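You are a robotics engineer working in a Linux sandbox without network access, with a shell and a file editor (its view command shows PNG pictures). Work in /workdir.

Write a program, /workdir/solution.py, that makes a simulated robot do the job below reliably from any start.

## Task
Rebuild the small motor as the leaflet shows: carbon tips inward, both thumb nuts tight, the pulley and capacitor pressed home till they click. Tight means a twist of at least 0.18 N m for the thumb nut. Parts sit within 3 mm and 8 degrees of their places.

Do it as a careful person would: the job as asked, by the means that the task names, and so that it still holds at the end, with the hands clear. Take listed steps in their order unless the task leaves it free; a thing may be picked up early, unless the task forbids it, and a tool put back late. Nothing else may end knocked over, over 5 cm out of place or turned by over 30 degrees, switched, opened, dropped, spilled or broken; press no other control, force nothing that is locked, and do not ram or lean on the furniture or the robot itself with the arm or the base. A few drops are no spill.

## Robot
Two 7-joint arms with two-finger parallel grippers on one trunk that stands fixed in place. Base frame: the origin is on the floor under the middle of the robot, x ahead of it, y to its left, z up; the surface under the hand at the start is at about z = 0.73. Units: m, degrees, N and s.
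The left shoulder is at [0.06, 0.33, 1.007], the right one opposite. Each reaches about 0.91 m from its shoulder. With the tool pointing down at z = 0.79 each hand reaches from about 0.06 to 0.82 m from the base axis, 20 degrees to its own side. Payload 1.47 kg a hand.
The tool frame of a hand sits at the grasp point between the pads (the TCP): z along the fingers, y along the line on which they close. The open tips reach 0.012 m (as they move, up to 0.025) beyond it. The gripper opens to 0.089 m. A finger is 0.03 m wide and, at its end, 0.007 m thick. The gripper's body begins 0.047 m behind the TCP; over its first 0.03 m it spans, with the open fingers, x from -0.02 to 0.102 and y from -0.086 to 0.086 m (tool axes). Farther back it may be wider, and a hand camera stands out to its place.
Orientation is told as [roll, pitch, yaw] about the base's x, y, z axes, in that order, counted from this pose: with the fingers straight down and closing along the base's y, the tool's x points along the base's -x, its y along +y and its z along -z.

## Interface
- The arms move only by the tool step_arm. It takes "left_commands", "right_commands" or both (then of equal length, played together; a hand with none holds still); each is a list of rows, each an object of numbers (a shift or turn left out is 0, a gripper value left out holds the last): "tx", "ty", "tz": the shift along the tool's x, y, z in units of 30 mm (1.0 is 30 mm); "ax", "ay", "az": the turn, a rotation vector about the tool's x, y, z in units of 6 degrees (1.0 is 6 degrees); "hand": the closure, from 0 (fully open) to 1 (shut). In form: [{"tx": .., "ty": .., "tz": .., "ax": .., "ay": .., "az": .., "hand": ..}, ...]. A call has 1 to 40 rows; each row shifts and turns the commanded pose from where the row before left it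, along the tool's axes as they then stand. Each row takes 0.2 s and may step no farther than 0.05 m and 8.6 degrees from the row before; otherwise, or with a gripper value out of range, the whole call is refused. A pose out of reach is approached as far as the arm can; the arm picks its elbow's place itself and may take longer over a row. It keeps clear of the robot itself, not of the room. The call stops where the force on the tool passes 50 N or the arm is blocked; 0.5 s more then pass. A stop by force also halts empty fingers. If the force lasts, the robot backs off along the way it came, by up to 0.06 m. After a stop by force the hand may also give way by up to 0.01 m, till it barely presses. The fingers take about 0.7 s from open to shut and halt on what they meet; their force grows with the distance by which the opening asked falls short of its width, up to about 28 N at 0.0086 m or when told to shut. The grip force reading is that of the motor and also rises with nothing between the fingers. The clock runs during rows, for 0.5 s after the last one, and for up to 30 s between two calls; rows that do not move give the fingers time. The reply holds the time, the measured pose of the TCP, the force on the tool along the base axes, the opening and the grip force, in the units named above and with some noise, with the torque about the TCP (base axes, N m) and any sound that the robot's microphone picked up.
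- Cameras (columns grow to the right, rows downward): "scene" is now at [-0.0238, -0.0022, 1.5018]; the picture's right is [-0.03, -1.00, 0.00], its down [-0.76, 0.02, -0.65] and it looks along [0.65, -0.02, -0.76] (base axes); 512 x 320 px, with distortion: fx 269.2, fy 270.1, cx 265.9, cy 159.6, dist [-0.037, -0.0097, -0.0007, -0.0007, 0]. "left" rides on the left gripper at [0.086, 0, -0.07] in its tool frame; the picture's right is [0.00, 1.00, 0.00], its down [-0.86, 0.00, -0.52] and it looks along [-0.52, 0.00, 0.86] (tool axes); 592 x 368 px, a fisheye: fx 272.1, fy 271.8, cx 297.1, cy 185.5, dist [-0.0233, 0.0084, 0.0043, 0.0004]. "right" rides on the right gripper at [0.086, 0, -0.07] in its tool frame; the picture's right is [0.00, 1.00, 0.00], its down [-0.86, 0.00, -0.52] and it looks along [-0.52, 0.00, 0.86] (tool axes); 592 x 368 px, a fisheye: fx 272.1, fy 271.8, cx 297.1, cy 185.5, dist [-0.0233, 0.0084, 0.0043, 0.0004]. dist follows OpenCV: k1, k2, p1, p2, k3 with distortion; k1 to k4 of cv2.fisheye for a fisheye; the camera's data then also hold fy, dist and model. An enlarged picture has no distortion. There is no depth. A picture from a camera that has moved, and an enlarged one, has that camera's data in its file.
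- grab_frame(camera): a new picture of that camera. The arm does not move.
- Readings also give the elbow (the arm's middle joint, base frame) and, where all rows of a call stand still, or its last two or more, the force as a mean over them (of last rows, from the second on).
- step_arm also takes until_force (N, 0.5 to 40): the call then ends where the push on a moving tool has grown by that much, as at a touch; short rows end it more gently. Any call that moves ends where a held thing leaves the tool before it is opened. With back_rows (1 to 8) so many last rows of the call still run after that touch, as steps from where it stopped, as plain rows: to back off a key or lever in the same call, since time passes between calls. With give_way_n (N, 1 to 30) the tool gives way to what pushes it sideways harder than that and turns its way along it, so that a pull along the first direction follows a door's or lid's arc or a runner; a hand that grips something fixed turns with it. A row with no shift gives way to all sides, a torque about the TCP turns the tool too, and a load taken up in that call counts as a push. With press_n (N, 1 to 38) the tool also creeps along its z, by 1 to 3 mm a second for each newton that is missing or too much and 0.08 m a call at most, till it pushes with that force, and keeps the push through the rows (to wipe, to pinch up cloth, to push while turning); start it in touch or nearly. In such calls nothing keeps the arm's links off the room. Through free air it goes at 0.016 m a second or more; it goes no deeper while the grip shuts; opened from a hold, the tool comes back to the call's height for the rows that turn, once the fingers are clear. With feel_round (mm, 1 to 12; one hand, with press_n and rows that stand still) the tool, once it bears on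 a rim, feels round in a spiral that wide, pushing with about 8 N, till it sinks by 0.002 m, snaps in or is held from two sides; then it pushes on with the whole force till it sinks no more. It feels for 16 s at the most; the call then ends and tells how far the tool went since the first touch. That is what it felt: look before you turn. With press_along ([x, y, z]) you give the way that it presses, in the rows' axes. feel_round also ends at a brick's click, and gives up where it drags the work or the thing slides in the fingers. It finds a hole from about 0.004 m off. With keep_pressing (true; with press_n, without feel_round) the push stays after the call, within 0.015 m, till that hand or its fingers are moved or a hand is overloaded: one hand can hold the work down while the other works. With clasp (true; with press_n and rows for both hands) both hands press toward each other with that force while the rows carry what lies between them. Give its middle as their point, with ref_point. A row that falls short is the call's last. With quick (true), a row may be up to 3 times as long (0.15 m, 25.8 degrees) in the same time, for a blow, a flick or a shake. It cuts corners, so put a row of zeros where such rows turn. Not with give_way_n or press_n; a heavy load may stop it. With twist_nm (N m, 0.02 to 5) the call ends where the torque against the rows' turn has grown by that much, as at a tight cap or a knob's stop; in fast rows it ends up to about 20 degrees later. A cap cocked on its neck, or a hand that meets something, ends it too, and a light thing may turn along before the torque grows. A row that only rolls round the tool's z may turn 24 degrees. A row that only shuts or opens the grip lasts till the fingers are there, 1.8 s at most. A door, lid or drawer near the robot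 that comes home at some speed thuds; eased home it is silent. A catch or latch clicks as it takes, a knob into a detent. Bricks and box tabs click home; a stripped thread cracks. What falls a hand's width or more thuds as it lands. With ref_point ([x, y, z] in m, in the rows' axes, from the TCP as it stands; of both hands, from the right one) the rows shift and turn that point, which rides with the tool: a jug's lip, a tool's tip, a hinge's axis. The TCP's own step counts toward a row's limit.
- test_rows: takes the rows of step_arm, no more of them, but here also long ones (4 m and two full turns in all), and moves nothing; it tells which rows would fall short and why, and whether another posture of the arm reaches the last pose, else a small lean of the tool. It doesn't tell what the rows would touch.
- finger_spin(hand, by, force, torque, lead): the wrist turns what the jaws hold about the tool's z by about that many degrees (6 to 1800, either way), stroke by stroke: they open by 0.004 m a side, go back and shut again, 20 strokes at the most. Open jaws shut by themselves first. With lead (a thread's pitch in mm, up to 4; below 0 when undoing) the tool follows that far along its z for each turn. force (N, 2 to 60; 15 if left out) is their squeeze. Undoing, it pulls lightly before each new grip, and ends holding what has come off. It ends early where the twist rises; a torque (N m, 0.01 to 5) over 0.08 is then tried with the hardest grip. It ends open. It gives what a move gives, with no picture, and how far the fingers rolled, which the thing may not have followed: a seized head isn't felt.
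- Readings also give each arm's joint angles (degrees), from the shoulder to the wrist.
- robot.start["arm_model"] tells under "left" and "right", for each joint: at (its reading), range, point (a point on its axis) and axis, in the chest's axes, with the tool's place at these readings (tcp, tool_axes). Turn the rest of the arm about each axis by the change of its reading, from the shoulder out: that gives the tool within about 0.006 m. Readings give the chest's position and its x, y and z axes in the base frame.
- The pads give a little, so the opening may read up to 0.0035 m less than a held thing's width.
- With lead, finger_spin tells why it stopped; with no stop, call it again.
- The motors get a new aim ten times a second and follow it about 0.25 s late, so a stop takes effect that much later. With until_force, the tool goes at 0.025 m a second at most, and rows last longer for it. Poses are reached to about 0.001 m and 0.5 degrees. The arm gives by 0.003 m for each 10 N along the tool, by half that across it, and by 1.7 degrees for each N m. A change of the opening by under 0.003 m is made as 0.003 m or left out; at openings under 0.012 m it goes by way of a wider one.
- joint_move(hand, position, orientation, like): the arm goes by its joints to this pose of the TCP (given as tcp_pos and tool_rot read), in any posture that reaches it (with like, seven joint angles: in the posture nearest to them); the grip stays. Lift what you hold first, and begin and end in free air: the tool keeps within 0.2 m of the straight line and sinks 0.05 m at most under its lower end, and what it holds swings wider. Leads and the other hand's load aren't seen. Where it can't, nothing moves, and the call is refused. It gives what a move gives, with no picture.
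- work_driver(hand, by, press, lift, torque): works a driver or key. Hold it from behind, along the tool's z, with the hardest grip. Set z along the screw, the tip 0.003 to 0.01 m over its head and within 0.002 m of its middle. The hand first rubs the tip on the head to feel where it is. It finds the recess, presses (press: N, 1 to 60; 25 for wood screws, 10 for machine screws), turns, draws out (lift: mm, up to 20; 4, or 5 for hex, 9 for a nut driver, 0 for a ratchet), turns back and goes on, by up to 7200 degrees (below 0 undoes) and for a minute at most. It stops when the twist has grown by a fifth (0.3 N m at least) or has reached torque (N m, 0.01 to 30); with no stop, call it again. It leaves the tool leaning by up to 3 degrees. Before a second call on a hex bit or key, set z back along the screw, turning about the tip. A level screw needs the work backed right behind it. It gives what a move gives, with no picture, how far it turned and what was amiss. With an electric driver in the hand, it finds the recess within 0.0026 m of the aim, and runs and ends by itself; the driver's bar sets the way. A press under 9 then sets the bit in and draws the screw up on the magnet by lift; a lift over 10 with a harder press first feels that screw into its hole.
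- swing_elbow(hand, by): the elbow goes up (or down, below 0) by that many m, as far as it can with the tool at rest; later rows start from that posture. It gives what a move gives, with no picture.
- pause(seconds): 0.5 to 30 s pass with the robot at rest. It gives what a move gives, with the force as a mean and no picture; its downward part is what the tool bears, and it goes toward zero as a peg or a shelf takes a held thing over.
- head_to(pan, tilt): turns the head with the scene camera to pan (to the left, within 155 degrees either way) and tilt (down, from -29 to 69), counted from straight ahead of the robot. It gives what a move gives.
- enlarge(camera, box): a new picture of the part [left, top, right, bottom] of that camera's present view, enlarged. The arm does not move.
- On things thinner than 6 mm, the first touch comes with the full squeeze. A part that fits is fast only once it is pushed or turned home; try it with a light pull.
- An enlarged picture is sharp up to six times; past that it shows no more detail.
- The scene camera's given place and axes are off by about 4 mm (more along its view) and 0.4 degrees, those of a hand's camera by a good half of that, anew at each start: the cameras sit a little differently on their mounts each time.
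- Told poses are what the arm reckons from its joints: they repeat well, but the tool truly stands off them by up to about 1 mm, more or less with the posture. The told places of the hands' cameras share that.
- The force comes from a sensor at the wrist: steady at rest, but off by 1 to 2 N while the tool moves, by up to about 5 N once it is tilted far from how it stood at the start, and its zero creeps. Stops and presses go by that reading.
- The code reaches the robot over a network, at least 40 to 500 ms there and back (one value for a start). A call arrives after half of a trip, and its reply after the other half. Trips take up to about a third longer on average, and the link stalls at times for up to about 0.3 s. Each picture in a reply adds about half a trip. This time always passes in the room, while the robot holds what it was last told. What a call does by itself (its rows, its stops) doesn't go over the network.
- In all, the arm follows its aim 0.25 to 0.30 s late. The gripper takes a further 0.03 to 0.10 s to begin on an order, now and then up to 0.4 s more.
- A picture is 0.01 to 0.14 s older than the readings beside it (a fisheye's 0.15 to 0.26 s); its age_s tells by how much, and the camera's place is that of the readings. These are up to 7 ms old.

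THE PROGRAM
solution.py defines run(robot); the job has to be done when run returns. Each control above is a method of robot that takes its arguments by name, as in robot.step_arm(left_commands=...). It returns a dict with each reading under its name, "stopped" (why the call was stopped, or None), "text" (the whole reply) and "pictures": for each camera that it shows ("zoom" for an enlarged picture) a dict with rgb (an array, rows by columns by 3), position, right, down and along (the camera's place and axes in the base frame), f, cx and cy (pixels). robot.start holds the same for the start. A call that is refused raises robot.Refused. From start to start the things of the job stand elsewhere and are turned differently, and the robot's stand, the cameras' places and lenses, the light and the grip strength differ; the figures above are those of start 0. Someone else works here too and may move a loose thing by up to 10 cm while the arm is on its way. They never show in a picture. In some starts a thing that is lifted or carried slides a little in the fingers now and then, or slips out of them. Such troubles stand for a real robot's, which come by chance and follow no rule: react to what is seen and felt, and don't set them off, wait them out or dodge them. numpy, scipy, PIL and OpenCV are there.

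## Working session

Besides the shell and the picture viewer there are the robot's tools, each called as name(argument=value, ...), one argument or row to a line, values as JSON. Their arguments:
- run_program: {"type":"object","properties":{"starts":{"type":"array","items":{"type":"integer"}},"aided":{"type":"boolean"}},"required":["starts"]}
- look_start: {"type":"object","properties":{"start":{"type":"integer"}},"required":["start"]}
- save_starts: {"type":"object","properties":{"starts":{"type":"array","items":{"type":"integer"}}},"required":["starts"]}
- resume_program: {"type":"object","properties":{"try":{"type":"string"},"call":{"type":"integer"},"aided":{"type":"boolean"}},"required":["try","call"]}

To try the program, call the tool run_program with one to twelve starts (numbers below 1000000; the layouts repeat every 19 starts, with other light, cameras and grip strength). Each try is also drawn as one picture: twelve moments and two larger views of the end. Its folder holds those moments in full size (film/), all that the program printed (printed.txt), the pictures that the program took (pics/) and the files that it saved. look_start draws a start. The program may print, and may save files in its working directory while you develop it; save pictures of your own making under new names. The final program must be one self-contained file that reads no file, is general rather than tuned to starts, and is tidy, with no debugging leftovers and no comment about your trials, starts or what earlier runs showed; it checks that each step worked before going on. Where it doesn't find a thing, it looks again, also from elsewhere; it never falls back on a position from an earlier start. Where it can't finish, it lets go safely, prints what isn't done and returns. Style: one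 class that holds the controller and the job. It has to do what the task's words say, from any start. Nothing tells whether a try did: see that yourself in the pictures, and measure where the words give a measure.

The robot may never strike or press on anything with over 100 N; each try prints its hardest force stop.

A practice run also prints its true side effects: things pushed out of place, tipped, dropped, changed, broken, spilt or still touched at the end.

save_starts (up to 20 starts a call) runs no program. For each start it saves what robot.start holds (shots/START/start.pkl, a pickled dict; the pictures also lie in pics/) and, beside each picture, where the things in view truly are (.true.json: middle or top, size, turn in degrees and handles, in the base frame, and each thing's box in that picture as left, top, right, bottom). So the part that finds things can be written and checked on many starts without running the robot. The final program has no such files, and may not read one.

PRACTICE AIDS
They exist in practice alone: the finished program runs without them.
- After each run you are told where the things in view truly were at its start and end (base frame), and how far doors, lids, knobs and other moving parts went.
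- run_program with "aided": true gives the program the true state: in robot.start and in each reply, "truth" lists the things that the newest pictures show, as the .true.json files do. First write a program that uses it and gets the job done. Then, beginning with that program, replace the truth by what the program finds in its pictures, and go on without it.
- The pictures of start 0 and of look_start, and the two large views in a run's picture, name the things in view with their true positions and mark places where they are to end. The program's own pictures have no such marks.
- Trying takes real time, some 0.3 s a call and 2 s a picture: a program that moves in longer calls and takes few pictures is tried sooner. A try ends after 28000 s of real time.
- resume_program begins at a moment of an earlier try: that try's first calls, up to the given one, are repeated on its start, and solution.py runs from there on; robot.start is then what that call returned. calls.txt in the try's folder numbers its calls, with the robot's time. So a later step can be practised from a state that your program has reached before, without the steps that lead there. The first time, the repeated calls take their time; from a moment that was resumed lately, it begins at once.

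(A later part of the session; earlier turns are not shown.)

```bash
cd /workdir && cat dev/d_parts.py dev/z_dev.py; cat /tmp/t6.py; cat /tmp/t2.py
```

```text
# ---------------------------------------------------------------- the things of the job
# Each part has its origin in the middle of its underside and z up, as it sits in the motor.
# The base and the boards have theirs in the middle of the upper face, x to the right and y to the back.

STUDS = ((-40, 0), (40, 0))
STUD_TOP = 124.6
TABLE = 730.0
CLIP = (56, -42)


def base_features():
    f = solid(quartered([(74.45, 52), (67, 59.5)]), -12, 0) + contour(rectangle(-65.05, -14.95, -53.9, -31.75), 0)
    f += patch(circle_points(8, (-55, -43), 6), 0, "paper") + patch(circle_points(8, (-25, -43), 6), 0, "paper")
    for z, s in itertools.product((0, -11.7), (1, -1)):
        f += line((-62, s * 59.5, z), (62, s * 59.5, z)) + line((s * 74.45, -47, z), (s * 74.45, 47, z))
    for k, (a, b) in enumerate(((1, 1), (-1, 1), (-1, -1), (1, -1))):
        f += rim(12.3, 0, (a * 62.15, b * 47.2), 90 * k, 90 * k + 90)
    f += cylinder(15.4, 0, 6, None, CLIP) + rim(12.75, 6, CLIP) + cylinder(20.7, 0, 4, None) + rim(15.45, 4)
    for stud, post in zip(STUDS, ((0, 41), (0, -41))):
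        f += cylinder(7.95, 0, 15.8, None, stud) + cylinder(4.9, 0, 15.8, None, post)
        f += solid(circle_points(3, stud, 8), 16, STUD_TOP - 0.5) + rim(3, 107, stud) + rim(1.9, STUD_TOP, stud)
        f += flanks(3, 16, 60, stud) + flanks(3, 60, 107, stud) + flanks(3, 107, STUD_TOP - 1, stud)
    return f


def board_features(side):
    """A board with its pegs and rails; side is 1 for the left one and -1 for the right one."""
    f = solid(rectangle(-130, 130, -140, 140), -9, 0, "wood") + contour(rectangle(-55, 55, -134, -118), 0)
    for s, a in itertools.product((1, -1), (-1, 0)):
        f += line((130 * a, 140 * s, 0), (130 * a + 130, 140 * s, 0)) + line((130 * s, 140 * a, 0), (130 * s, 140 * a + 140, 0))
    pegs = [(90 * side, 45, 2.5, 10), (90 * side, -10, 2.5, 10), (90 * side, -75, 7, 3), (90 * side, -75, 4.5, 12)]
    rails = [(-89, -55), (-41, -55)]
    if side < 0:
        pegs += [(-20, 87, 23, 38), (80, 87, 7, 4), (80, 87, 4.5, 11)]
        pegs += [(x, -50, r, h) for x in (-20, 30) for r, h in ((5.5, 8), (2.5, 16))]
        rails = [(16, 7), (68, 7)]
    for x, y, r, h in pegs:
        f += solid(circle_points(r, (x, y), 8), 0, h)
    for x, y in rails:
        f += solid(rectangle(x - 3, x + 3, y - 20, y + 20), 0, 8)
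    return f


def leaflet_features():
    """A leaning card on its stand, with x to the back, y up and z along its width."""
    f = solid([(0, 0), (126, 270), (200, 0)], -210, 210, "paper")
    for a, b in itertools.pairwise((-210, -70, 70, 210)):
        f += line((0, 1, a), (0, 1, b)) + line((125, 269, a), (125, 269, b))
    for z, a in itertools.product((-210, 210), (0, 0.5)):
        f += line((125 * a, 269 * a, z), (125 * (a + 0.5), 269 * (a + 0.5), z))
    return f


def bearing_features():
    f = cylinder(14.97, 0.1, 8.9, "steel", lid="none", bevel=0.1)
    for z, normal in ((0.1, -1), (8.9, 1)):
        f += rim(12.44, z) + rim(7.73, z) + rim(5.17, z) + patch(circle_points(10.1), z, "red", normal)
    return f


def plate_features():
    cross = quartered([(50, 11), (22, 11), (11, 22), (11, 46.05)])
    f = contour(cross, 0.1) + contour(cross, 4.9) + rim(12.45, 4.9) + rim(12.45, 0.1)
    for s, stud in zip((1, -1), STUDS):
        f += solid(rectangle(s * 12, s * 50, -11, 11), 0, 5, "brown") + solid(rectangle(-11, 11, s * 12, s * 46.05), 0, 5, "brown")
        f += solid([(s * 22, 11), (s * 11, 22), (s * 9, 9)], 0, 5) + solid([(s * 22, -11), (s * 11, -22), (s * 9, -9)], 0, 5)
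        f += solid(rectangle(-9.3, 9.3, s * 15.2, s * 45.42), 5, 8.86, "brown") + rim(3.4, 4.9, stud) + rim(3.4, 0.1, stud)
        f += contour(rectangle(-9.39, 9.39, s * 15.24, s * 45.42), 8.86) + contour(rectangle(-7.4, 7.4, s * 16.9, s * 43.65), 8.86)
    return f


def holder_features():
    """The carbon tip points along +y."""
    f = block(rectangle(-5.92, 5.92, -11.8, 11.8), 0.2, 14.65, "brass") + block(rectangle(-3.54, 3.54, 12.2, 18.56), 6.68, 12.3, "black")
    return f + solid(rectangle(-5.05, 5.05, -10.75, -5.05), 15, 16.8, "black") + contour(rectangle(-5.05, 5.05, -10.75, -5.05), 16.8)


def sleeve_features():
    return cylinder(6.98, 0.05, 29.95, "black", bevel=0.16) + rim(4.46, 0.05) + rim(4.46, 29.95)


def stator_features():
    core = quartered([(47.85, 8.92), (23.85, 28.93)])
    f = solid(core, 11, 35) + contour(core, 11.13) + contour(core, 34.87) + uprights(core, 11, 35)
    for z, normal in ((11.05, -1), (34.95, 1)):
        f += rim(20.15, z) + sum((rim(3.5, z, stud) + patch(circle_points(6.5, stud, 8), z, "iron", normal) for stud in STUDS), [])
    for s, (z0, z1, end) in itertools.product((1, -1), ((0, 11, -0.1), (35, 46, 46.1))):
        f += contour(rectangle(-3.2, 3.2, s * 21.2, s * 28.93), end)
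        for k in (1, -1):
            f += solid([(0, s * 22), (0, s * 28.93), (k * 12, s * 26.5), (k * 19, s * 20.15), (k * 14, s * 15.5)], z0, z1, "copper")
    return f


def rotor_features():
    f = cylinder(5, 0.3, 8.2, None) + cylinder(7, 8.2, 19, None) + cylinder(10, 19, 35, "copper")
    f += solid(circle_points(14), 40, 50.5, "copper") + cylinder(19.5, 50.5, 75, "iron") + solid(circle_points(15), 75, 85, "copper")
    f += solid(circle_points(6.9, n=8), 85, 89) + rim(6.9, 89) + rim(17.25, 78) + solid(circle_points(4.95, n=8), 89, 139.5, "steel")
    return f + flanks(4.95, 89, 116) + flanks(4.95, 116, 139.5) + rim(4.95, 139.5) + rim(3.45, 141)


def fan_features():
    f = cylinder(27.1, 0.2, 1.4, "cream") + cylinder(9.05, 1.4, 10.6, "cream") + rim(5.25, 10.6) + rim(5.25, 0.2)
    for a in range(0, 360, 30):
        R = turn(Z, a)
        f += solid(rectangle(9, 26.8, -0.5, 0.5) @ R[:2, :2].T, 1.4, 10.3)
        f += sum((line(R @ (10, y, 10), R @ (26, y, 10)) for y in (-0.75, 0.75)), [])
    return f


def bracket_features():
    flange = quartered([(50.85, 8.9), (12, 21.87)])
    f = solid(flange, 0, 8, "grey") + contour(flange, 0.1) + contour(flange, 7.9) + cylinder(19.85, 7.9, 13.1, "grey") + rim(16.33, 13.1)
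    return f + sum((rim(3.5, z, stud) for stud in STUDS for z in (0.1, 7.9)), []) + rim(11.5, 0.1)


def washer_features():
    return cylinder(9.8, 0.05, 1.95, "steel") + rim(3.45, 0.05) + rim(3.45, 1.95)


def nut_features():
    return cylinder(7.4, 0.3, 6.25, "brass") + cylinder(12.63, 6.25, 15.9, "brass") + rim(3.45, 16) + rim(3.45, 0.2)


def capacitor_features():
    f = solid(circle_points(12.47), 0.5, 18.95, "blue") + solid(circle_points(12.47), 18.95, 31.15, "paper")
    f += solid(circle_points(12.47), 31.15, 41, "blue", "grey") + flanks(12.47, 1, 40.6)
    return f + sum((rim(r, z) for r, z in ((11.75, 0), (12.47, 1), (12.47, 18.95), (12.47, 31.15), (12.47, 40.6), (10.5, 42))), [])


def pulley_features():
    return cylinder(9, 0.2, 5.8, "black") + cylinder(14.87, 5.8, 19.7, "black", bevel=0.05) + rim(6, 0)


# How a part can lie at rest, and after how many degrees about the upright it looks the same again.
UPRIGHT, OVERTURNED, LYING = np.eye(3), turn(X, 180), turn(Y, 90)
ROUND = 0

SHAPES = {
    "base": build(base_features(), 6),
    "left board": build(board_features(1), 20),
    "right board": build(board_features(-1), 20),
    "leaflet": build(leaflet_features(), 25),
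    "bearing": build(bearing_features(), mark="red", rests=[(UPRIGHT, ROUND)]),
    "plate": build(plate_features(), mark="brown", rests=[(UPRIGHT, 180), (OVERTURNED, 180)]),
    "holder": build(holder_features(), 2, mark="brass",
                    rests=[(UPRIGHT, 360), (LYING, 360), (LYING.T, 360), (turn(X, 173), 360), (turn(X, 90), 360)]),
    "sleeve": build(sleeve_features(), mark="black", rests=[(UPRIGHT, ROUND), (LYING, 180)]),
    "stator": build(stator_features(), 4, mark="copper", rests=[(UPRIGHT, 180), (turn(X, 90), 180)]),
    "rotor": build(rotor_features(), 4, mark="copper", rests=[(UPRIGHT, ROUND), (LYING, 360)]),
    "fan": build(fan_features(), mark="cream", rests=[(UPRIGHT, 30), (OVERTURNED, 30)]),
    "bracket": build(bracket_features(), mark="grey", rests=[(UPRIGHT, 180), (OVERTURNED, 180)]),
    "washer": build(washer_features(), 2, mark="steel", rests=[(UPRIGHT, ROUND)]),
    "nut": build(nut_features(), mark="brass", rests=[(UPRIGHT, ROUND), (OVERTURNED, ROUND), (LYING, 360)]),
    "capacitor": build(capacitor_features(), mark="blue", rests=[(UPRIGHT, ROUND), (OVERTURNED, ROUND), (LYING, 360)]),
    "pulley": build(pulley_features(), mark="black", rests=[(UPRIGHT, ROUND), (OVERTURNED, ROUND), (LYING, 360)]),
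}


# ======== dev only
import pickle, time, traceback, sys, base64, zlib
_LOG = open("log.txt", "w")
_N = [0, 0.0, 0]; _TF = open("truth.pkl", "wb")
def L(*a):
    _LOG.write("[%d %.0f] " % (_N[0], _N[1]) + " ".join(str(np.round(x, 2)) if isinstance(x, (np.ndarray, float, np.floating)) else str(x) for x in a) + "\n"); _LOG.flush()
np.set_printoptions(suppress=True, linewidth=200)
def _pd(T):
    return "%s z%s yaw%.1f" % (np.round(T[:3, 3], 1), np.round(T[:3, 2], 3), np.degrees(np.arctan2(T[1, 0], T[0, 0])))
def _slim(o):
    if isinstance(o, SimpleNamespace):
        if hasattr(o, "planes"): return ("SHAPE", [k for k, v in SHAPES.items() if v is o][0])
        return SimpleNamespace(**{k: (v.astype(np.uint8) if k == "rgb" else {} if k == "cache" else _slim(v)) for k, v in vars(o).items()})
    if isinstance(o, dict): return {k: _slim(v) for k, v in o.items()}
    if isinstance(o, list): return [_slim(v) for v in o]
    return o
def _fat(o):
    if isinstance(o, tuple) and len(o) == 2 and isinstance(o[0], str) and o[0] == "SHAPE": return SHAPES[o[1]]
    if isinstance(o, SimpleNamespace): return SimpleNamespace(**{k: v.astype(np.float32) if k == "rgb" else _fat(v) for k, v in vars(o).items()})
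    if isinstance(o, dict): return {k: _fat(v) for k, v in o.items()}
    if isinstance(o, list): return [_fat(v) for v in o]
    return o
def _state(b): return _slim({k: v for k, v in vars(b).items() if k != "robot"})
_call = MotorBuilder.call
def call(self, control, **a):
    r = _call(self, control, **a); _N[0] += 1; _N[1] = r.get("t", _N[1])
    if r.get("truth"): _TR[0] = r["truth"]; pickle.dump((_N[0], r["truth"]), _TF); _TF.flush()
    if control == "enlarge": return r
    h = a.get("hand") or ("left" if "left_commands" in a else "right" if "right_commands" in a else None)
    arm = self.arms.get(h); extra = {k: v for k, v in a.items() if "commands" not in k and k != "hand"}
    snd = [l for l in r["text"].split("\n") if not l.startswith(("left_", "right_", "t:", "chest", "head", "truth")) and "joints allow" not in l]
    if control == "finger_spin": snd.append(str(r.get("fingers rolled")))
    if arm is None: L(control, extra, snd)
    else: L(" ", control[:6], h[0], len(a.get(h + "_commands", [])), extra or "", np.round(arm.tool[:3, 3], 1), "F", np.round(arm.force, 1), "M", arm.torque, "w%.1f j%.0f,%.0f" % (arm.width, arm.joints[2], arm.joints[6]), *[l.replace("the force on the tool changed by as much as was asked; the commanded pose now lies on the row's line, as far along as the tool got", "FORCE") for l in snd if l.strip()])
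    return r
MotorBuilder.call = call
_drive = MotorBuilder.drive
def drive(self, arm, poses, **o):
    r = _drive(self, arm, poses, **o); d = difference(arm.tool, poses[-1])
    if norm(d[:3]) > 0.9 or norm(d[3:]) > 0.006: L("     off", np.round(d[:3], 1), np.round(np.degrees(d[3:]), 1))
    return r
MotorBuilder.drive = drive
_zoom = MotorBuilder.zoom
def zoom(self, camera, box, mount):
    v = _zoom(self, camera, box, mount); v.n = _N[0]
    st = _state(self); st.pop("head", None)
    pickle.dump((_slim(v), st, sys._getframe(2).f_code.co_name, camera), open("v%03d.pkl" % v.n, "wb")); L("  view", camera, np.round(box), sys._getframe(2).f_code.co_name)
    return v
MotorBuilder.zoom = zoom
_sharp = sharp_fit
def sharp_fit(shape, T, view, *a, **k):
    f = _sharp(shape, T, view, *a, **k); who = sys._getframe(1).f_code.co_name
    if who not in ("locate", "<listcomp>", "<lambda>", "follow_up", "calibrate_hand", "calibrate_head"):
        d = difference(f.T, T); L("    fit", who, [k for k, v in SHAPES.items() if v is shape][0], "sup%.2f sc%.2f" % (f.support, f.score), _pd(f.T), "d", np.round(d[:3], 1), np.round(np.degrees(d[3:]), 1))
    return f
def _wrap(name, after):
    f = getattr(MotorBuilder, name)
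    def g(self, *a, **k):
        t0 = time.process_time(); r = f(self, *a, **k); after(self, r, time.process_time() - t0, *a); return r
    setattr(MotorBuilder, name, g)
def _gd(o):
    t = o.tool; return "yaw%.0f lean%.0f roll%.0f c%.1f l%.1f" % (np.degrees(np.arctan2(t[1, 1], t[0, 1])) - 90, np.degrees(np.arcsin(t[2, 0])), np.degrees(np.arcsin(t[2, 1])), o.cost, o.lift)
def _md(m): return "%s %s" % (np.round(m[:3, 3], 2), np.round(rotvec(m[:3, :3]), 2))
_wrap("plan", lambda s, r, t, part, *a: r[2] is None or L("    plan", part.kind, "%.1f" % r[0], r[1].hand, "w", r[1].hold.width, np.round(r[1].hold.T[:3, 3]), _gd(r[1]), "|", _gd(r[2]), "" if getattr(r[2], "final", 0) else "STAGE"))
_wrap("note", lambda s, r, t, part, *a: L("    note", part.kind, "sc%.2f" % part.score, np.round(middle_of(part), 1), "z%s" % np.round(part.T[:3, 2], 2), _tr(part)))
_wrap("calibrate_hand", lambda s, r, t, arm: L("MOUNT", arm.name, _md(arm.mount), "base", _pd(s.base.T)))
_wrap("calibrate_head", lambda s, r, t, v: L("MOUNT head", _md(s.head_mount), *[k + " " + _pd(f.T) for k, f in s.fixtures.items()]))
_wrap("find_parts", lambda s, r, t, *a: L("PARTS %.0fs" % t, *["%s %.2f %s up%.1f;" % (p.kind, p.score, np.round(middle_of(p)).astype(int), p.T[2, 2]) for p in s.loose if p.kind in a[1]]))
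_TR = [[]]
_NM = {'ball bearing':'bearing','brush plate':'plate','brush holder':'holder','spacer sleeve':'sleeve','small stator':'stator','wound rotor':'rotor','cooling fan':'fan','bearing bracket':'bracket','thumb nut':'nut'}
def _tr(part):
    c = [t for t in _TR[0] if _NM.get(t["name"], t["name"]) == part.kind and "centre" in t]
    if not c: return ""
    t = min(c, key=lambda t: norm(1000 * np.array(t["centre"]) - middle_of(part)))
    return "ERR%s tilt %.1f/%s" % (np.round(middle_of(part) - 1000 * np.array(t["centre"]), 1), angle_between(part.T[:3, 2], Z), t.get("tilt"))
def _sight(s, r, t, arm):
    p = arm.load; c = pose(p.shape.middle); d = difference(p.grip @ c, p.taken @ c); L("    sight", p.kind, np.round(d[:3], 1), np.round(np.degrees(d[3:]), 1), _tr(p))
_wrap("sight", _sight)
_held = fit_held
def fit_held(*a):
    f = _held(*a); L("    held sup%.2f sc%.2f" % (f.support, f.score)); return f
_wrap("lower", lambda s, r, t, arm, seat, place, end, free: L("    SHORT %.1f gate %.1f end %.1f dF" % (r, place.gates[0], end), np.round(arm.force - free, 1)))
_wrap("free_spots", lambda s, r, t, *a: L("    spots", *[np.round(p) for p in r]))
_sits = sits_at
def sits_at(shape, T, view):
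    r = _sits(shape, T, view); L("    SITS", r); return r
_locate = locate
def locate(*a):
    f = _locate(*a); f and (f.score < 0.9) and L("    locate sc%.2f sup%.2f" % (f.score, f.support)); return f
_follow = follow_up
def follow_up(*a):
    f = _follow(*a); (f.score < 0.9) and L("    follow sc%.2f sup%.2f" % (f.score, f.support)); return f
def _guard(name):
    f = getattr(MotorBuilder, name)
    def g(self, *a):
        k = len(self.built)
        if name != "prepare":
            L("==== STEP", k, KINDS[k], "call", _N[0], name if name != "fit" else "")
            self._recover = name == "recover"
            pickle.dump((_N[0], _state(self)), open("state%02d%s.pkl" % (k, "_%d" % _N[0] if self.setbacks else ""), "wb"))
            if k >= UNTIL: raise KeyboardInterrupt
        try: return f(self, *a)
        except RuntimeError: raise
        except Exception: L("!!!! ERROR", traceback.format_exc()); print(traceback.format_exc()[-500:]); raise
    setattr(MotorBuilder, name, g)
for _name in ("fit", "recover", "prepare"): _guard(_name)
_RuntimeError = RuntimeError
class RuntimeError(_RuntimeError):
    def __init__(self, m): super().__init__(m); L("!!!! SETBACK", m); print("[%d] %s" % (_N[0], m))
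def run(robot):
    b = MotorBuilder(robot)
    try:
        if STATES:
            here = np.r_[b.arms["left"].tool[:3, 3], b.arms["right"].tool[:3, 3]]
            sts = [pickle.loads(zlib.decompress(base64.b64decode(s))) for s in STATES]
            n, st = min(sts, key=lambda s: norm(here - np.r_[s[1]["arms"]["left"].tool[:3, 3], s[1]["arms"]["right"].tool[:3, 3]]))
            vars(b).update(_fat(st)); b.read(robot.start); _N[0] = n; b.prepared = True
            if st.get("_recover"): b.recover()
        if "experiment" in globals(): experiment(b)
        else: b.run()
    except KeyboardInterrupt: pass
    except Exception: L(traceback.format_exc()); print(traceback.format_exc()[-600:])
    pickle.dump((_N[0], _state(b)), open("state_end.pkl", "wb"))
    print("built", len(b.built), "t", _N[1], "calls", _N[0], "cpu %.0f" % time.process_time())
exec(open('/workdir/dev/ds.py').read())
R=dict(pickle.load(open('/tmp/R0.pkl','rb'))+pickle.load(open('/tmp/R1.pkl','rb')))
ims=[]
for j in map(int,sys.argv[1:]):
    d=DS[j]; v,b=view(d.run,d.n[0]); p=b.loose[d.i]; p.T=R[j]
    k=[i for i,q in enumerate(LEAFLET) if q.kind==p.kind][0]; place=LEAFLET[k]
    b.built=[thing(q.kind,b.base.T@q.local) for q in LEAFLET[:k]]
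    early=set(KINDS[:k])-set(KINDS[k:]); b.loose=[q for q in b.loose if q.kind not in early]
    holds=grasps(p.kind); takes=b.rate(p,p.T,holds); leaves=b.rate_place(p,place,holds)
    print(j,p.kind,_pd(p.T),'leaflet',_pd(b.fixtures['leaflet'].T))
    fin=lambda O:sorted([o for o in O if o.cost<np.inf],key=lambda o:o.cost+o.hold.cost)
    for name,O in(('take',takes),('leave',leaves)):
        F=fin(O); print(name,len(F),{w:sum(o.hold.width==w for o in F) for w in set(o.hold.width for o in F)})
        for o in F[:3]: print('   ',o.hand,o.hold.width,o.hold.T[:3,3].round(),o.hold.T[:3,2].round(2),'%.1f'%o.hold.cost,_gd(o))
    print([s.round() for s in b.free_spots(p)])
    st=b.stops(p,holds); print([ (len(fin(s)), '%.0f'%best_pair(takes,s)[0], '%.0f'%best_pair(s,leaves)[0]) for s in st[:48:2]])
    ims.append(draw(v,[(p.shape,p.T)]))
sheet(ims,3)
exec(open('/workdir/dev/ds.py').read())
h=int(sys.argv[1]); R=[]
for j,d in enumerate(DS):
    if j%2!=h or len(d.n)<2: continue
    (v1,b1),(v2,b2)=view(d.run,d.n[0]),view(d.run,d.n[1]); p=b1.loose[d.i]; m=middle_of(p); t0=time.process_time()
    for n in ('left board','right board'): b1.fixtures[n].shape=SHAPES[n]
    f=locate(p.shape,b1.seeing(v1,p),m,foot(p.shape,p.T),16)
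    if not f: continue
    b1.note(p,f,v1,True); T1=p.T; v2=b1.seeing(v2,p)
    f2=follow_up(p.shape,p.T,v2,12); b1.note(p,f2,v2); t=time.process_time()-t0
    k=[i for i,q in enumerate(LEAFLET) if q.kind==p.kind][0]; place=LEAFLET[k]
    b1.built=[thing(q.kind,b1.base.T@q.local) for q in LEAFLET[:k]]
    early=set(KINDS[:k])-set(KINDS[k:]); b1.loose=[q for q in b1.loose if q.kind not in early]
    t0=time.process_time(); c=b1.plan(p,place)
    try: c2=b1.plan(p,place,c[1]); s='%.1f%s'%(c2[0],'' if c2[2].final else ' STAGE')
    except RuntimeError: s='NONE'
    e1,a1,_=err(d,T1); e,a,tt=err(d,p.T); R.append((j,p.T))
    print(j,d.run[9:],d.kind,'%.2f %.2f'%(f.score,f2.score),e.round(1),'%.0f t%d'%(a,tt),'gap%.1f'%b1.headroom(p.shape,p.T),'plan%.1f'%c[0],s,'%.0fs %.0fs'%(t,time.process_time()-t0),flush=True)
pickle.dump(R,open('/tmp/R%d.pkl'%h,'wb'))
```

```bash
cd /workdir && cat dev/mk.py && cat dev/lg.sh && python dev/mk.py dev 19 && wc solution.py && python -c "import solution"; rm -f log.txt truth.pkl; ls runs; cat dev/a_geom.py dev/b_shapes.py
```

```text
# usage: mk.py final | mk.py dev UNTIL [state.pkl ...] [exp.py]
import sys,zlib,base64
D='/workdir/dev/'
head='"""Rebuilds the small motor as its leaflet shows. Lengths are in mm and angles in degrees, unless said otherwise."""\n'
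s=head+'\n\n'.join(open(D+f+'.py').read() for f in 'a_geom b_shapes c_vision d_parts e_find f_plan g_job'.split())
if sys.argv[1]=='dev':
    s+=open(D+'z_dev.py').read()+'UNTIL=%s\nSTATES=%r\n'%(sys.argv[2],[base64.b64encode(zlib.compress(open(f,'rb').read())).decode() for f in sys.argv[3:] if f.endswith('.pkl')])
    for f in sys.argv[3:]:
        if f.endswith('.py'): s+=open(f).read()
compile(s,'s','exec'); open('/workdir/solution.py','w').write(s); print(len(s.split('\n')),'lines')
#!/bin/bash
# lg.sh RUN [from-step [to-step]] : compact log without plain moves
awk -v a=${2:-0} -v b=${3:-99} '/==== STEP/{k=$5} (k=="" && a==0)||(k!="" && k>=a && k<=b)' /workdir/runs/$1/log.txt | grep -av "  view \|   off \|^  File\|^    \(self\|return\|~\|else\|raise\)\|^  *[~^]" | awk '!/step_a [lr] [0-9]+  \[/ || /stopped|reach|sound|heard/' | awk '/ plan /{p=$0;next} /==== STEP/{p=""} /until_force/&&p{print p;p=""} {print}' | sed 's/  */ /g; s/M \[[^]]*\]//; s/\[ /[/g' | cut -c1-${W:-210}
2087 lines
  2086  14112 111746 solution.py
002_start1
003_start0
004_start0
004_start1
004_start10
004_start11
004_start2
004_start3
004_start4
004_start5
004_start6
004_start7
004_start8
004_start9
005_start0
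006_start0
007_start0
008_start0
009_start0
009_start12
009_start13
009_start14
009_start15
009_start16
009_start17
009_start18
009_start7
010_start0
011_start0
012_start0
013_start0
014_start19
014_start20
014_start21
014_start22
014_start26
014_start28
014_start30
014_start37
015_start0
016_start0
017_start0
018_start0
019_start0
import contextlib
import functools
import itertools
from types import SimpleNamespace

import cv2
import numpy as np
from scipy import ndimage, optimize
from scipy.spatial.transform import Rotation

X, Y, Z = np.eye(3)
FINGERS_DOWN = np.diag([-1.0, 1.0, -1.0])


# ---------------------------------------------------------------- geometry

def norm(v):
    return np.linalg.norm(v, axis=-1)


def unit(v):
    v = np.asarray(v, float)
    return v / np.maximum(norm(v), 1e-12)[..., None]


def turn(axis, degrees):
    return Rotation.from_rotvec(unit(axis) * degrees, degrees=True).as_matrix()


def rotvec(R):
    return Rotation.from_matrix(R).as_rotvec(degrees=True)


def angle_between(a, b):
    return np.degrees(np.arccos(np.clip(np.sum(unit(a) * unit(b), -1), -1, 1)))


def pose(position=(0, 0, 0), R=None):
    T = np.eye(4)
    T[:3, 3] = position
    if R is not None:
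        T[:3, :3] = R
    return T


def inverse(T):
    return pose(-T[:3, :3].T @ T[:3, 3], T[:3, :3].T)


def carry(T, points):
    return np.asarray(points, float) @ T[:3, :3].T + T[:3, 3]


def shifted(T, by):
    return pose(T[:3, 3] + by, T[:3, :3])


def nudged(T, step):
    """T shifted by step[:3] (mm) and turned about its origin by step[3:] (radians)."""
    return pose(T[:3, 3] + step[:3], Rotation.from_rotvec(step[3:]).as_matrix() @ T[:3, :3])


def difference(T, T0):
    """The step that nudges T0 to T."""
    return np.r_[T[:3, 3] - T0[:3, 3], np.radians(rotvec(T[:3, :3] @ T0[:3, :3].T))]


def aligning(a, b):
    """The least rotation that takes direction a to direction b."""
    axis = np.cross(unit(a), unit(b))
    if norm(axis) < 1e-9:
        axis = np.cross(a, X if abs(a[0]) < 0.9 else Y)
    return turn(axis, angle_between(a, b))


def tool_frame(yaw, lean):
    """Fingers down, then leant towards the camera's side by lean, then turned by yaw."""
    return turn(Z, yaw) @ turn(Y, lean) @ FINGERS_DOWN
# ---------------------------------------------------------------- shapes
# A shape is a list of features: convex solids, edges that show in pictures, and painted surface points.

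# Each paint's mean and spread of log(red / green), log(blue / green) and log brightness, counted from the table's.
COLOURS = {
    "green": ((0.00, 0.00, -0.20), (0.06, 0.06, 0.50)), "wood": ((0.35, -0.16, 0.25), (0.05, 0.055, 0.45)),
    "paper": ((0.22, 0.00, 0.70), (0.07, 0.10, 0.35)),
    "black": ((0.22, 0.02, -0.95), (0.11, 0.11, 0.35)), "grey": ((0.21, 0.06, 0.25), (0.05, 0.06, 0.35)),
    "steel": ((0.22, 0.03, 0.25), (0.07, 0.08, 0.50)), "brass": ((0.47, -0.78, -0.05), (0.12, 0.26, 0.55)),
    "copper": ((0.85, -0.47, -0.20), (0.17, 0.20, 0.55)), "red": ((0.80, 0.00, 0.00), (0.17, 0.08, 0.45)),
    "brown": ((0.58, -0.12, -0.15), (0.07, 0.08, 0.45)), "blue": ((-0.20, 0.65, 0.00), (0.22, 0.24, 0.60)),
    "cream": ((0.235, -0.07, 0.35), (0.035, 0.05, 0.35)), "iron": ((0.26, -0.03, -0.25), (0.07, 0.08, 0.35)),
}
PAINTS = list(COLOURS)


def circle_points(r, at=(0, 0), n=16, start=0.0, end=360.0):
    a = np.radians(start + (end - start) * (np.arange(n) + 0.5) / n)
    return np.c_[np.cos(a), np.sin(a)] * r + at


def rectangle(x0, x1, y0, y1):
    return np.array([[x0, y0], [x1, y0], [x1, y1], [x0, y1]], float)


def quartered(corners):
    """The outline of which these corners are the first quadrant."""
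    q = np.array(corners, float)
    return np.vstack([q, q[::-1] * [-1, 1], -q, q[::-1] * [1, -1]])


def at_height(points, z):
    return np.c_[points, np.full(len(points), float(z))]


def line(p, q):
    p, q = np.array(p, float), np.array(q, float)
    n = int(np.clip(norm(q - p) / 1.7 + 0.37, 2, 16))
    return [("edge", p + (q - p) * ((np.arange(n) + 0.7) / (n + 0.4))[:, None], np.tile(unit(q - p), (n, 1)))]


def rim(r, z, at=(0, 0), start=0.0, end=360.0):
    n = int(np.clip(r * 3.7, 14, 56) * (end - start) / 360 + 1.37)
    ring = circle_points(1.0, n=n, start=start, end=end)
    return [("edge", at_height(ring * r + at, z), at_height(ring[:, ::-1] * [-1, 1], 0))]


def contour(polygon, z):
    return sum((line([*p, z], [*q, z]) for p, q in zip(polygon, np.roll(polygon, -1, 0))), [])


def uprights(corners, z0, z1):
    return sum((line([*p, z0], [*p, z1]) for p in corners), [])


def flanks(r, z0, z1, at=(0, 0)):
    """The two outlines of a cylinder, which depend on where it is seen from."""
    return [("flank", np.array([*at, r, z0, z1], float))]


def solid(polygon, z0, z1, paint=None, lid=None):
    return [("solid", np.array(polygon, float), z0, z1, paint, lid or paint)]


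def patch(points, z, paint, normal=1):
    return [("patch", at_height(points, z), np.tile(Z * normal, (len(points), 1)), paint)]


def block(polygon, z0, z1, paint):
    return solid(polygon, z0, z1, paint) + contour(polygon, z0) + contour(polygon, z1) + uprights(polygon, z0, z1)


def cylinder(r, z0, z1, paint, at=(0, 0), lid=None, bevel=0.0):
    body = solid(circle_points(r - bevel, at, 16 if r > 8 else 8), z0, z1, paint, lid)
    return body + rim(r - bevel, z0, at) + rim(r - bevel, z1, at) + flanks(r, z0, z1, at)


def prism_planes(polygon, z0, z1):
    """Outward normals and offsets of a convex prism, repeated up to 18 planes."""
    middle = polygon.mean(0)
    side = np.roll(polygon, -1, 0) - polygon
    normals = unit(side[:, ::-1] * [1, -1])
    normals *= np.sign(np.sum(normals * (polygon - middle), 1))[:, None]
    planes = np.vstack([np.c_[normals, np.zeros(len(side)), np.sum(normals * polygon, 1)], [0, 0, 1, z1], [0, 0, -1, -z0]])
    return planes[np.arange(18) % len(planes)]


def prism_skin(polygon, z0, z1, step):
    """Points on a convex prism, their normals, and whether they lie on its upper face."""
    planes = prism_planes(polygon, z0, z1)
    points, normals = [], []
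    heights = np.linspace(z0, z1, int((z1 - z0) / step + 0.99) + 1)
    for p, q, plane in zip(polygon, np.roll(polygon, -1, 0), planes):
        n = int(norm(q - p) / step + 0.99)
        for z in heights:
            points.append(at_height(p + (q - p) * (np.arange(n) / n)[:, None], z))
            normals.append(np.tile(plane[:3], (n, 1)))
    low, high = polygon.min(0), polygon.max(0)
    grid = np.array(list(itertools.product(*(np.arange(a + step / 2, b, step) for a, b in zip(low, high))))).reshape(-1, 2)
    grid = grid[(grid @ planes[:len(polygon), :2].T - planes[:len(polygon), 3]).max(1) < -0.5]
    for z, sign in ((z0, -1), (z1, 1)):
        points.append(at_height(grid, z))
        normals.append(np.tile(Z * sign, (len(grid), 1)))
    return np.vstack(points), np.vstack(normals)


def depth_in(planes, points):
    """How deep each point lies in each solid; below zero it is outside by at least that much."""
    return -(points @ planes[..., :3].reshape(-1, 3).T - planes[..., 3].ravel()).reshape(len(points), -1, 18).max(2)


def planes_at(T, planes):
    normals = planes[..., :3] @ T[:3, :3].T
    return np.concatenate([normals, (planes[..., 3] + normals @ T[:3, 3])[..., None]], -1)


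def hidden(points, eye, planes, slack=0.2):
    """Whether the line from each point to the eye passes through one of the solids."""
    if not len(planes) or not len(points):
        return np.zeros(len(points), bool)
    flat = planes.reshape(-1, 4).astype(np.float32)
    start = points.astype(np.float32) @ flat[:, :3].T - flat[:, 3] + slack
    rate = eye.astype(np.float32) @ flat[:, :3].T - flat[:, 3] + slack - start
    rate[np.abs(rate) < 1e-6] = 1e-6
    crossing = -start / rate
    shape = (len(points), len(planes), 18)
    enters = np.where(rate < 0, crossing, 0).reshape(shape).max(2)
    leaves = np.where(rate > 0, crossing, 1).reshape(shape).min(2)
    return (enters < leaves).any(1)


def build(features, step=3.0, mark=None, rests=()):
    of = lambda kind: [f[1:] for f in features if f[0] == kind]
    planes = np.array([prism_planes(*s[:3]) for s in of("solid")])
    skin, painted = [], [(p, n, np.full(len(p), PAINTS.index(paint))) for p, n, paint in of("patch")]
    for polygon, z0, z1, paint, lid in of("solid"):
        points, normals = prism_skin(polygon, z0, z1, step)
        outside = depth_in(planes, points + 0.3 * normals).max(1) < 0
        skin.append(points[outside])
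        upper = normals[:, 2] > 0.5
        inner = (normals[:, 2] != 0) | ((points[:, 2] > z0) & (points[:, 2] < z1))
        for mask, colour in ((~upper, paint), (upper, lid)):
            if colour in PAINTS:
                keep = mask & outside & inner
                painted.append((points[keep], normals[keep], np.full(keep.sum(), PAINTS.index(colour))))
    skin = np.vstack(skin)
    middle = (skin.min(0) + skin.max(0)) / 2
    stack = lambda rows, k, width: np.concatenate([r[k] for r in rows]) if rows else np.zeros((0, width))
    return SimpleNamespace(
        planes=planes, corners=[np.vstack([at_height(s[0], s[1]), at_height(s[0], s[2])]) for s in of("solid")], skin=skin, middle=middle, radius=norm(skin - middle).max(),
        edges=stack(of("edge"), 0, 3), tangents=stack(of("edge"), 1, 3), flanks=[f[0] for f in of("flank")],
        spots=stack(painted, 0, 3), spot_normals=stack(painted, 1, 3), paints=stack(painted, 2, 0), mark=mark, rests=rests)


def outline(shape, eye):
    """Edge points and their tangents, with the cylinders' flanks as they show from the eye (shape's frame)."""
    points, tangents = [shape.edges], [shape.tangents]
    for x, y, r, z0, z1 in shape.flanks:
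        towards = eye[:2] - (x, y)
        spread = np.arccos(min(r / max(norm(towards), 1e-6), 1.0))
        for a in np.arctan2(towards[1], towards[0]) + np.array([-spread, spread]):
            foot = x + r * np.cos(a), y + r * np.sin(a)
            _, along, direction = line([*foot, z0], [*foot, z1])[0]
            points.append(along)
            tangents.append(direction)
    return np.vstack(points), np.vstack(tangents)
```

```bash
cd /workdir && cat dev/c_vision.py dev/off.py dev/ds.py dev/show.py dev/tt.py
```

```text
# ---------------------------------------------------------------- pictures

def told_pose(picture):
    axes = Rotation.from_matrix(np.c_[picture["right"], picture["down"], picture["along"]]).as_matrix()
    return pose(np.array(picture["position"]) * 1000, axes)


def read_view(picture, mount=np.eye(4)):
    """A pinhole view; mount is the correction to the camera's told place."""
    told, rgb = told_pose(picture), np.asarray(picture["rgb"], np.float32)
    return SimpleNamespace(told=told, T=told @ mount, f=picture["f"], centre=np.array([picture["cx"], picture["cy"]]),
                           rgb=rgb, tint=table_tint(rgb), cache={}, blockers=np.zeros((0, 18, 4)))


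def tones(rgb):
    level = np.log(np.maximum(rgb, 0) + 6)
    return np.stack([level[..., 0] - level[..., 1], level[..., 2] - level[..., 1], level.mean(-1)], -1)


def table_tint(rgb):
    """The tone that the table has in this picture, judged by the table itself or else by a board."""
    found = tones(cv2.resize(rgb, (96, 96), interpolation=cv2.INTER_AREA)).reshape(-1, 3)
    found = found[found[:, 2] > 3.7]
    green = found[(found[:, 0] < -0.06) & (found[:, 1] < 0.05)]
    wood = found - (0.335, -0.14, 0.47)
    wood = wood[norm(wood[:, :2] - (-0.16, -0.17)) < 0.13]
    chosen = green if len(green) > 400 else wood
    if len(chosen) < 100:
        return np.array([-0.16, -0.17, 4.55])
    return np.median(chosen[chosen[:, 2] >= np.percentile(chosen[:, 2], 20)], 0)


def cropped(view, point, half, grain):
    """The part of the view within half (mm) of the point, at grain mm a pixel."""
    pixel, depth = project(view, point)
    zoom, size = depth / (view.f * grain), 2 * int(half / grain) + 1
    shift = (size - 1) / 2 - zoom * pixel
    source = blurred(view, 0.4 / zoom) if zoom < 0.7 else view.rgb
    rgb = cv2.warpAffine(source, np.c_[np.eye(2) * zoom, shift], (size, size), flags=cv2.INTER_CUBIC, borderMode=cv2.BORDER_REPLICATE)
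    return SimpleNamespace(**{**vars(view), "f": view.f * zoom, "centre": view.centre * zoom + shift, "rgb": rgb, "cache": {}})


def project(view, points):
    """Pixels and depths of points."""
    local = (np.asarray(points, float) - view.T[:3, 3]) @ view.T[:3, :3]
    depth = np.maximum(local[..., 2], 1e-3)
    return view.centre + view.f * local[..., :2] / depth[..., None], depth


def ray(view, pixels):
    flat = (np.asarray(pixels, float) - view.centre) / view.f
    return unit(np.concatenate([flat, np.ones(flat.shape[:-1] + (1,))], -1) @ view.T[:3, :3].T)


def raw_pixel(lens, T, point):
    """Where the point shows in the unenlarged picture of a camera at T."""
    local = carry(inverse(T), point)
    angle = np.radians(angle_between(local, Z))
    spread = angle if "fish" in lens.get("model", "") else np.tan(min(angle, 1.2))
    return np.array([lens["cx"], lens["cy"]]) + lens["f"] * spread * (1 + lens["dist"][0] * spread ** 2) * unit(local[:2])


def on_level(view, pixels, z):
    rays = ray(view, pixels)
    return view.T[:3, 3] + rays * ((z - view.T[2, 3]) / np.minimum(rays[..., 2:], -1e-3))


def in_frame(view, pixels, border=2):
    height, width = view.rgb.shape[:2]
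    return (pixels >= border).all(-1) & (pixels < (width - 1 - border, height - 1 - border)).all(-1)


def blurred(view, sigma):
    sigma = 0.7 * 1.5 ** max(0, round(np.log(sigma / 0.7) / np.log(1.5)))
    if sigma not in view.cache:
        view.cache[sigma] = cv2.GaussianBlur(view.rgb, (0, 0), sigma)
    return view.cache[sigma]


def sample(image, pixels):
    flat = pixels.reshape(len(pixels), -1, 2).astype(np.float32)
    values = cv2.remap(image, flat, None, cv2.INTER_LINEAR, borderMode=cv2.BORDER_REPLICATE)
    return values.reshape(pixels.shape[:-1] + image.shape[2:])


def image_normals(view, points, tangents):
    """Unit normals of the edges in the picture, and how little each edge is foreshortened."""
    pixels, depth = project(view, points)
    along = project(view, points + 0.1 * tangents)[0] - pixels
    return unit(along[:, ::-1] * [1, -1]), norm(along) * depth / (0.1 * view.f)


def seen_edges(shape, T, view, most=1000):
    """The shape's edge points and tangents (own frame), and which of them the view should show."""
    eye = carry(inverse(T), view.T[:3, 3])
    points, tangents = (thinned(values, most) for values in outline(shape, eye))
    world = carry(T, points)
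    shown = in_frame(view, project(view, world)[0]) & (image_normals(view, world, tangents @ T[:3, :3].T)[1] > 0.25)
    shown[shown] = ~hidden(points[shown], eye, shape.planes)
    shown[shown] = ~hidden(world[shown], view.T[:3, 3], view.blockers)
    return points, tangents, shown


def find_edges(view, pixels, normals, reach):
    """For each pixel, the offset along its normal to the best edge within reach, and that edge's strength (0 to 1)."""
    step = max(0.7, reach / 7)
    offsets = step * np.arange(-int(reach / step) - 2, int(reach / step) + 3)
    along = normals[:, ::-1] * [1, -1]
    lines = pixels[:, None, None] + offsets[:, None, None] * normals[:, None, None]
    strips = sample(blurred(view, step), lines + step * np.array([-3, -1.5, 0, 1.5, 3])[:, None] * along[:, None, None])
    profile = strips.mean(2)
    slope = norm(profile[:, 2:] - profile[:, :-2])
    unevenness = norm(strips[:, 1:-1, 3:].mean(2) - strips[:, 1:-1, :2].mean(2))
    contrast = np.maximum(slope - 0.3 * unevenness, 0) / (norm(profile[:, 1:-1]) + 60)
    peak = (slope[:, 1:-1] > slope[:, :-2]) & (slope[:, 1:-1] >= slope[:, 2:])
    strength = peak * np.clip((contrast[:, 1:-1] - 0.015) / 0.06, 0, 1)
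    merit = strength * contrast[:, 1:-1] ** 0.35 * np.exp(-1.5 * (offsets[2:-2] / reach) ** 2)
    best, rows = merit.argmax(1), np.arange(len(pixels))
    before, top, after = (slope[rows, best + k] for k in range(3))
    fraction = np.clip(0.5 * (after - before) / np.maximum(2 * top - before - after, 1e-6), -0.5, 0.5)
    return offsets[2:-2][best] + fraction * step, strength[rows, best]


def pixel_rates(view, world, normals, origin):
    """How far each edge pixel moves along its normal for a shift (mm) or a turn about origin (radians)."""
    pixels, depth = project(view, world)
    flat = (pixels - view.centre) / view.f
    by_shift = (np.c_[normals, -np.sum(normals * flat, 1)] * (view.f / depth)[:, None]) @ view.T[:3, :3].T
    return np.c_[by_shift, np.cross(world - origin, by_shift)]


def belief(shift, tilt, spin=None):
    """The information of a pose known to within these spreads (mm, degrees)."""
    spreads = np.r_[np.broadcast_to(shift, 3), np.radians([tilt, tilt, tilt if spin is None else spin])]
    return np.diag(spreads ** -2.0)


def belief_about(frame, T, shift, turns):
    """The information of the pose T, given spreads along and about the axes of another frame, at that frame's origin."""
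    back = frame[:3, :3].T
    rates = np.block([[back, back @ np.cross(np.eye(3), T[:3, 3] - frame[:3, 3])], [np.zeros((3, 3)), back]])
    return rates.T @ np.diag(np.r_[shift, np.radians(turns)] ** -2.0) @ rates


def fit_pose(shape, T, views, reaches=(3.0, 1.5, 0.8, 0.5), prior=None, anchor=None):
    """Pull the shape's edges onto those in the views; reaches are the search widths (mm), round by round."""
    prior = belief(10, 20) if prior is None else prior
    anchor = T if anchor is None else anchor
    information, support = prior, []
    for reach in reaches:
        seen = [(view, *seen_edges(shape, T, view)) for view in views]
        for _ in range(3):
            rates, offsets, weights, widths, support = [], [], [], [], []
            for view, points, tangents, shown in seen:
                if shown.sum() < 8:
                    support.append(0.0)
                    continue
                world = carry(T, points[shown])
                pixels, depth = project(view, world)
                normals = image_normals(view, world, tangents[shown] @ T[:3, :3].T)[0]
                scale = view.f / np.median(depth)
                width = max(2.2, reach * scale)
                offset, strength = find_edges(view, pixels, normals, width)
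                support.append(np.mean(np.minimum(2 * strength, 1) * (np.abs(offset) < max(1.1, 0.35 * scale))))
                rates.append(pixel_rates(view, world, normals, T[:3, 3]))
                offsets.append(offset)
                weights.append(strength * min(1.0, 60 / shown.sum()))
                widths.append(np.full(len(offset), width))
            if not rates:
                return SimpleNamespace(T=T, support=0.0, supports=support, information=prior)
            J, r, w, width = np.vstack(rates), *(np.concatenate(a) for a in (offsets, weights, widths))
            step = np.zeros(6)
            for _ in range(3):
                robust = w / (1 + ((r - J @ step) / (0.3 * width)) ** 2) ** 2 / (0.25 * width) ** 2
                information = J.T @ (J * robust[:, None]) + prior
                step = np.linalg.solve(information, J.T @ (robust * r) - prior @ difference(T, anchor))
            T = nudged(T, step)
    return SimpleNamespace(T=T, support=float(np.mean(support)), supports=support, information=information)


def loosened(information, spread):
    """The information left once a further error, given as a covariance, is allowed for."""
    return np.linalg.inv(np.linalg.inv(information) + spread)


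def merged(T, information, other, other_information):
    """The pose that best suits two estimates, and its information."""
    total = information + other_information
    return nudged(T, np.linalg.solve(total, other_information @ difference(other, T))), total


def surprise(T, information, other, other_information):
    """By how many spreads two estimates differ."""
    step = difference(other, T)
    return np.sqrt(step @ loosened(information, np.linalg.inv(other_information)) @ step)


def calibrate(sightings, priors):
    """A camera's mount correction and the poses of fixed things, from sightings (name, view, fit) and priors (pose, information)."""
    names = list(priors)
    whiteners = [np.linalg.cholesky(loosened(fit.information, np.linalg.inv(belief(0.25, 0.08)))).T for _, _, fit in sightings]

    def unpack(x):
        return nudged(np.eye(4), x[0]), {name: nudged(priors[name][0], step) for name, step in zip(names, x[1:])}

    def misfit(x):
        x = x.reshape(-1, 6)
        mount, poses = unpack(x)
        errors = [W @ difference(view.told @ mount @ inverse(view.T) @ fit.T, poses[name])
                  for (name, view, fit), W in zip(sightings, whiteners)]
        errors += [np.sqrt(priors[name][1]) @ step for name, step in zip(names, x[1:])]
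        return np.concatenate(errors + [np.sqrt(belief(3.5, 0.35)) @ x[0]])

    scale = np.tile([1, 1, 1, 0.003, 0.003, 0.003], len(names) + 1)
    return unpack(optimize.least_squares(misfit, 0 * scale, loss="soft_l1", x_scale=scale).x.reshape(-1, 6))
# offline helper: loads the dev build without running; state(), view()
import os,sys,glob,time
os.chdir('/tmp')
_D='/workdir/dev/'
for _f in 'dv a_geom b_shapes c_vision d_parts e_find f_plan g_job z_dev'.split(): exec(compile(open(_D+_f+'.py').read(),_f,'exec'),globals())
UNTIL=99
def L(*a): print(*[np.round(x,2) if isinstance(x,(np.ndarray,float)) else x for x in a])
def _b(st):
    b=MotorBuilder.__new__(MotorBuilder); vars(b).update(dict(setbacks=0,misses=[],doubts=[],clicked=False)); vars(b).update(_fat(st))
    for p in b.loose: p.detours=None
    return b
def state(run,k):
    return _b(pickle.load(open('/workdir/runs/%s/state%s.pkl'%(run,'%02d'%k if isinstance(k,int) else k),'rb'))[1])
def view(run,n):
    v,st,who,cam=pickle.load(open('/workdir/runs/%s/v%03d.pkl'%(run,n),'rb')); v=_fat(v); b=_b(st); v.who=who; v.cam=cam
    if cam in b.arms: v.fingers=finger_planes(b.arms[cam].tool,b.arms[cam].width)
    return v,b
def views(run,who=None):
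    out=[]
    for f in sorted(glob.glob('/workdir/runs/%s/v[0-9]*.pkl'%run),key=lambda f:int(os.path.basename(f)[1:-4])):
        n=int(os.path.basename(f)[1:-4])
        if who is None or pickle.load(open(f,'rb'))[2] in who: out.append(n)
    return out
def truth_log(run):
    out={}; f=open('/workdir/runs/%s/truth.pkl'%run,'rb')
    while True:
        try: n,T=pickle.load(f); out[n]=T
        except EOFError: return out
def true_of(TL,n,kind,c):
    ts=[t for t in TL.get(n,[]) if _NM.get(t['name'],t['name'])==kind]
    t=min(ts,key=lambda t:norm(1000*np.array(t['centre'])-c)) if ts else None
    return (1000*np.array(t['centre']),t['tilt']) if t and norm(1000*np.array(t['centre'])-c)<15 else (None,None)
# dataset of look pairs with truth from run 014
exec(open('/workdir/dev/off.py').read()); exec(open('/workdir/dev/tru.py').read())
def L(*a): pass
import re
def truths(run,n):
    out=[]
    for k in (n,n-1,n+1,31,32):
        f='/workdir/runs/%s/truth%d.pkl'%(run,k)
        if os.path.exists(f): out+=[SimpleNamespace(kind=NM.get(t['name'],t['name']),c=np.array(t['centre'])*1000,yaw=t['yaw'],tilt=t['tilt'],z=np.array(t['foot_top_z'])*1000) for t in pickle.load(open(f,'rb')) if 'centre' in t and 'tilt' in t]
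    return out
def dataset():
    D=[]
    for run in sorted(os.path.basename(r) for r in glob.glob('/workdir/runs/014_*')):
        cur=None
        for l in open('/workdir/runs/%s/log.txt'%run):
            m=re.match(r'\[(\d+) \d+\] PART (\w+) (\d+)',l)
            if m: cur=SimpleNamespace(run=run,kind=m[2],i=int(m[3]),n=[]); D.append(cur)
            m=re.match(r'\[(\d+) \d+\]   view (left|right)',l)
            if m and cur: cur.n.append(int(m[1]))
    for d in D:
        d.truth=None
        if d.n:
            v,b=view(d.run,d.n[-1]); c=middle_of(b.loose[d.i]); tr=[t for t in truths(d.run,d.n[-1]) if t.kind==d.kind and norm(t.c-c)<25]
            d.truth=tr[0] if tr else None; d.T=b.loose[d.i].T; d.score=b.loose[d.i].score
    return [d for d in D if d.n]
if not os.path.exists('/tmp/DS.pkl'): pickle.dump(dataset(),open('/tmp/DS.pkl','wb'))
DS=pickle.load(open('/tmp/DS.pkl','rb'))
def box_mid(kind,T):
    p=carry(T,SHAPES[kind].skin); return carry(T,SHAPES[kind].middle),p[:,2].min(),p[:,2].max()
def err(d,T):
    m,lo,hi=box_mid(d.kind,T); t=d.truth; tilt=angle_between(T[:3,2],Z)
    if d.kind in REVERSIBLE: tilt=min(tilt,180-tilt)
    return (m-t.c if t else np.zeros(3)),tilt,(t.tilt if t else -1)
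# show.py RUN N[:kind] ... : views with the believed poses drawn in
exec(open('/workdir/dev/off.py').read())
run=sys.argv[1]; ims=[]; lab=[]
for a in sys.argv[2:]:
    n=int(a.rstrip('r')); v,b=view(run,n); items=[]
    if not a.endswith('r'):
        for arm in b.arms.values():
            if arm.load: arm.load.T=arm.tool@arm.load.grip
        its=[*b.things(),*[arm.load for arm in b.arms.values() if arm.load]]
        im=(255*(v.rgb/255)**0.8).astype('u1')[:,:,::-1].copy()
        for it in its:
            if it.kind in('leaflet','left board','right board'): continue
            vv=b.seeing(v,it,*its[len(b.things()):]) if hasattr(v,'fingers') else v
            p,t,s=seen_edges(it.shape,it.T,vv)
            for q in project(v,carry(it.T,p[s]))[0]: cv2.circle(im,(int(q[0]*16),int(q[1]*16)),12,(255,0,255),-1,cv2.LINE_AA,4)
    else: im=draw(v,[])
    ims.append(im); lab.append('%d %s'%(n,v.who))
sheet(ims,min(3,len(ims)),labels=lab)
# tt.py RUN NAME n0 n1 : truth of a part over calls
import pickle,sys,os
run,name=sys.argv[1:3]; last=None; f=open('/workdir/runs/%s/truth.pkl'%run,'rb')
while True:
    try: n,T=pickle.load(f)
    except EOFError: break
    if not int(sys.argv[3])<=n<=int(sys.argv[4]): continue
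    r=[([round(1000*x) for x in t.get('centre',())],t.get('yaw'),t.get('tilt'),[round(1000*x) for x in t.get('foot_top_z',())]) for t in T if name in t['name']]
    if r!=last: print(n,r)
    last=r
```

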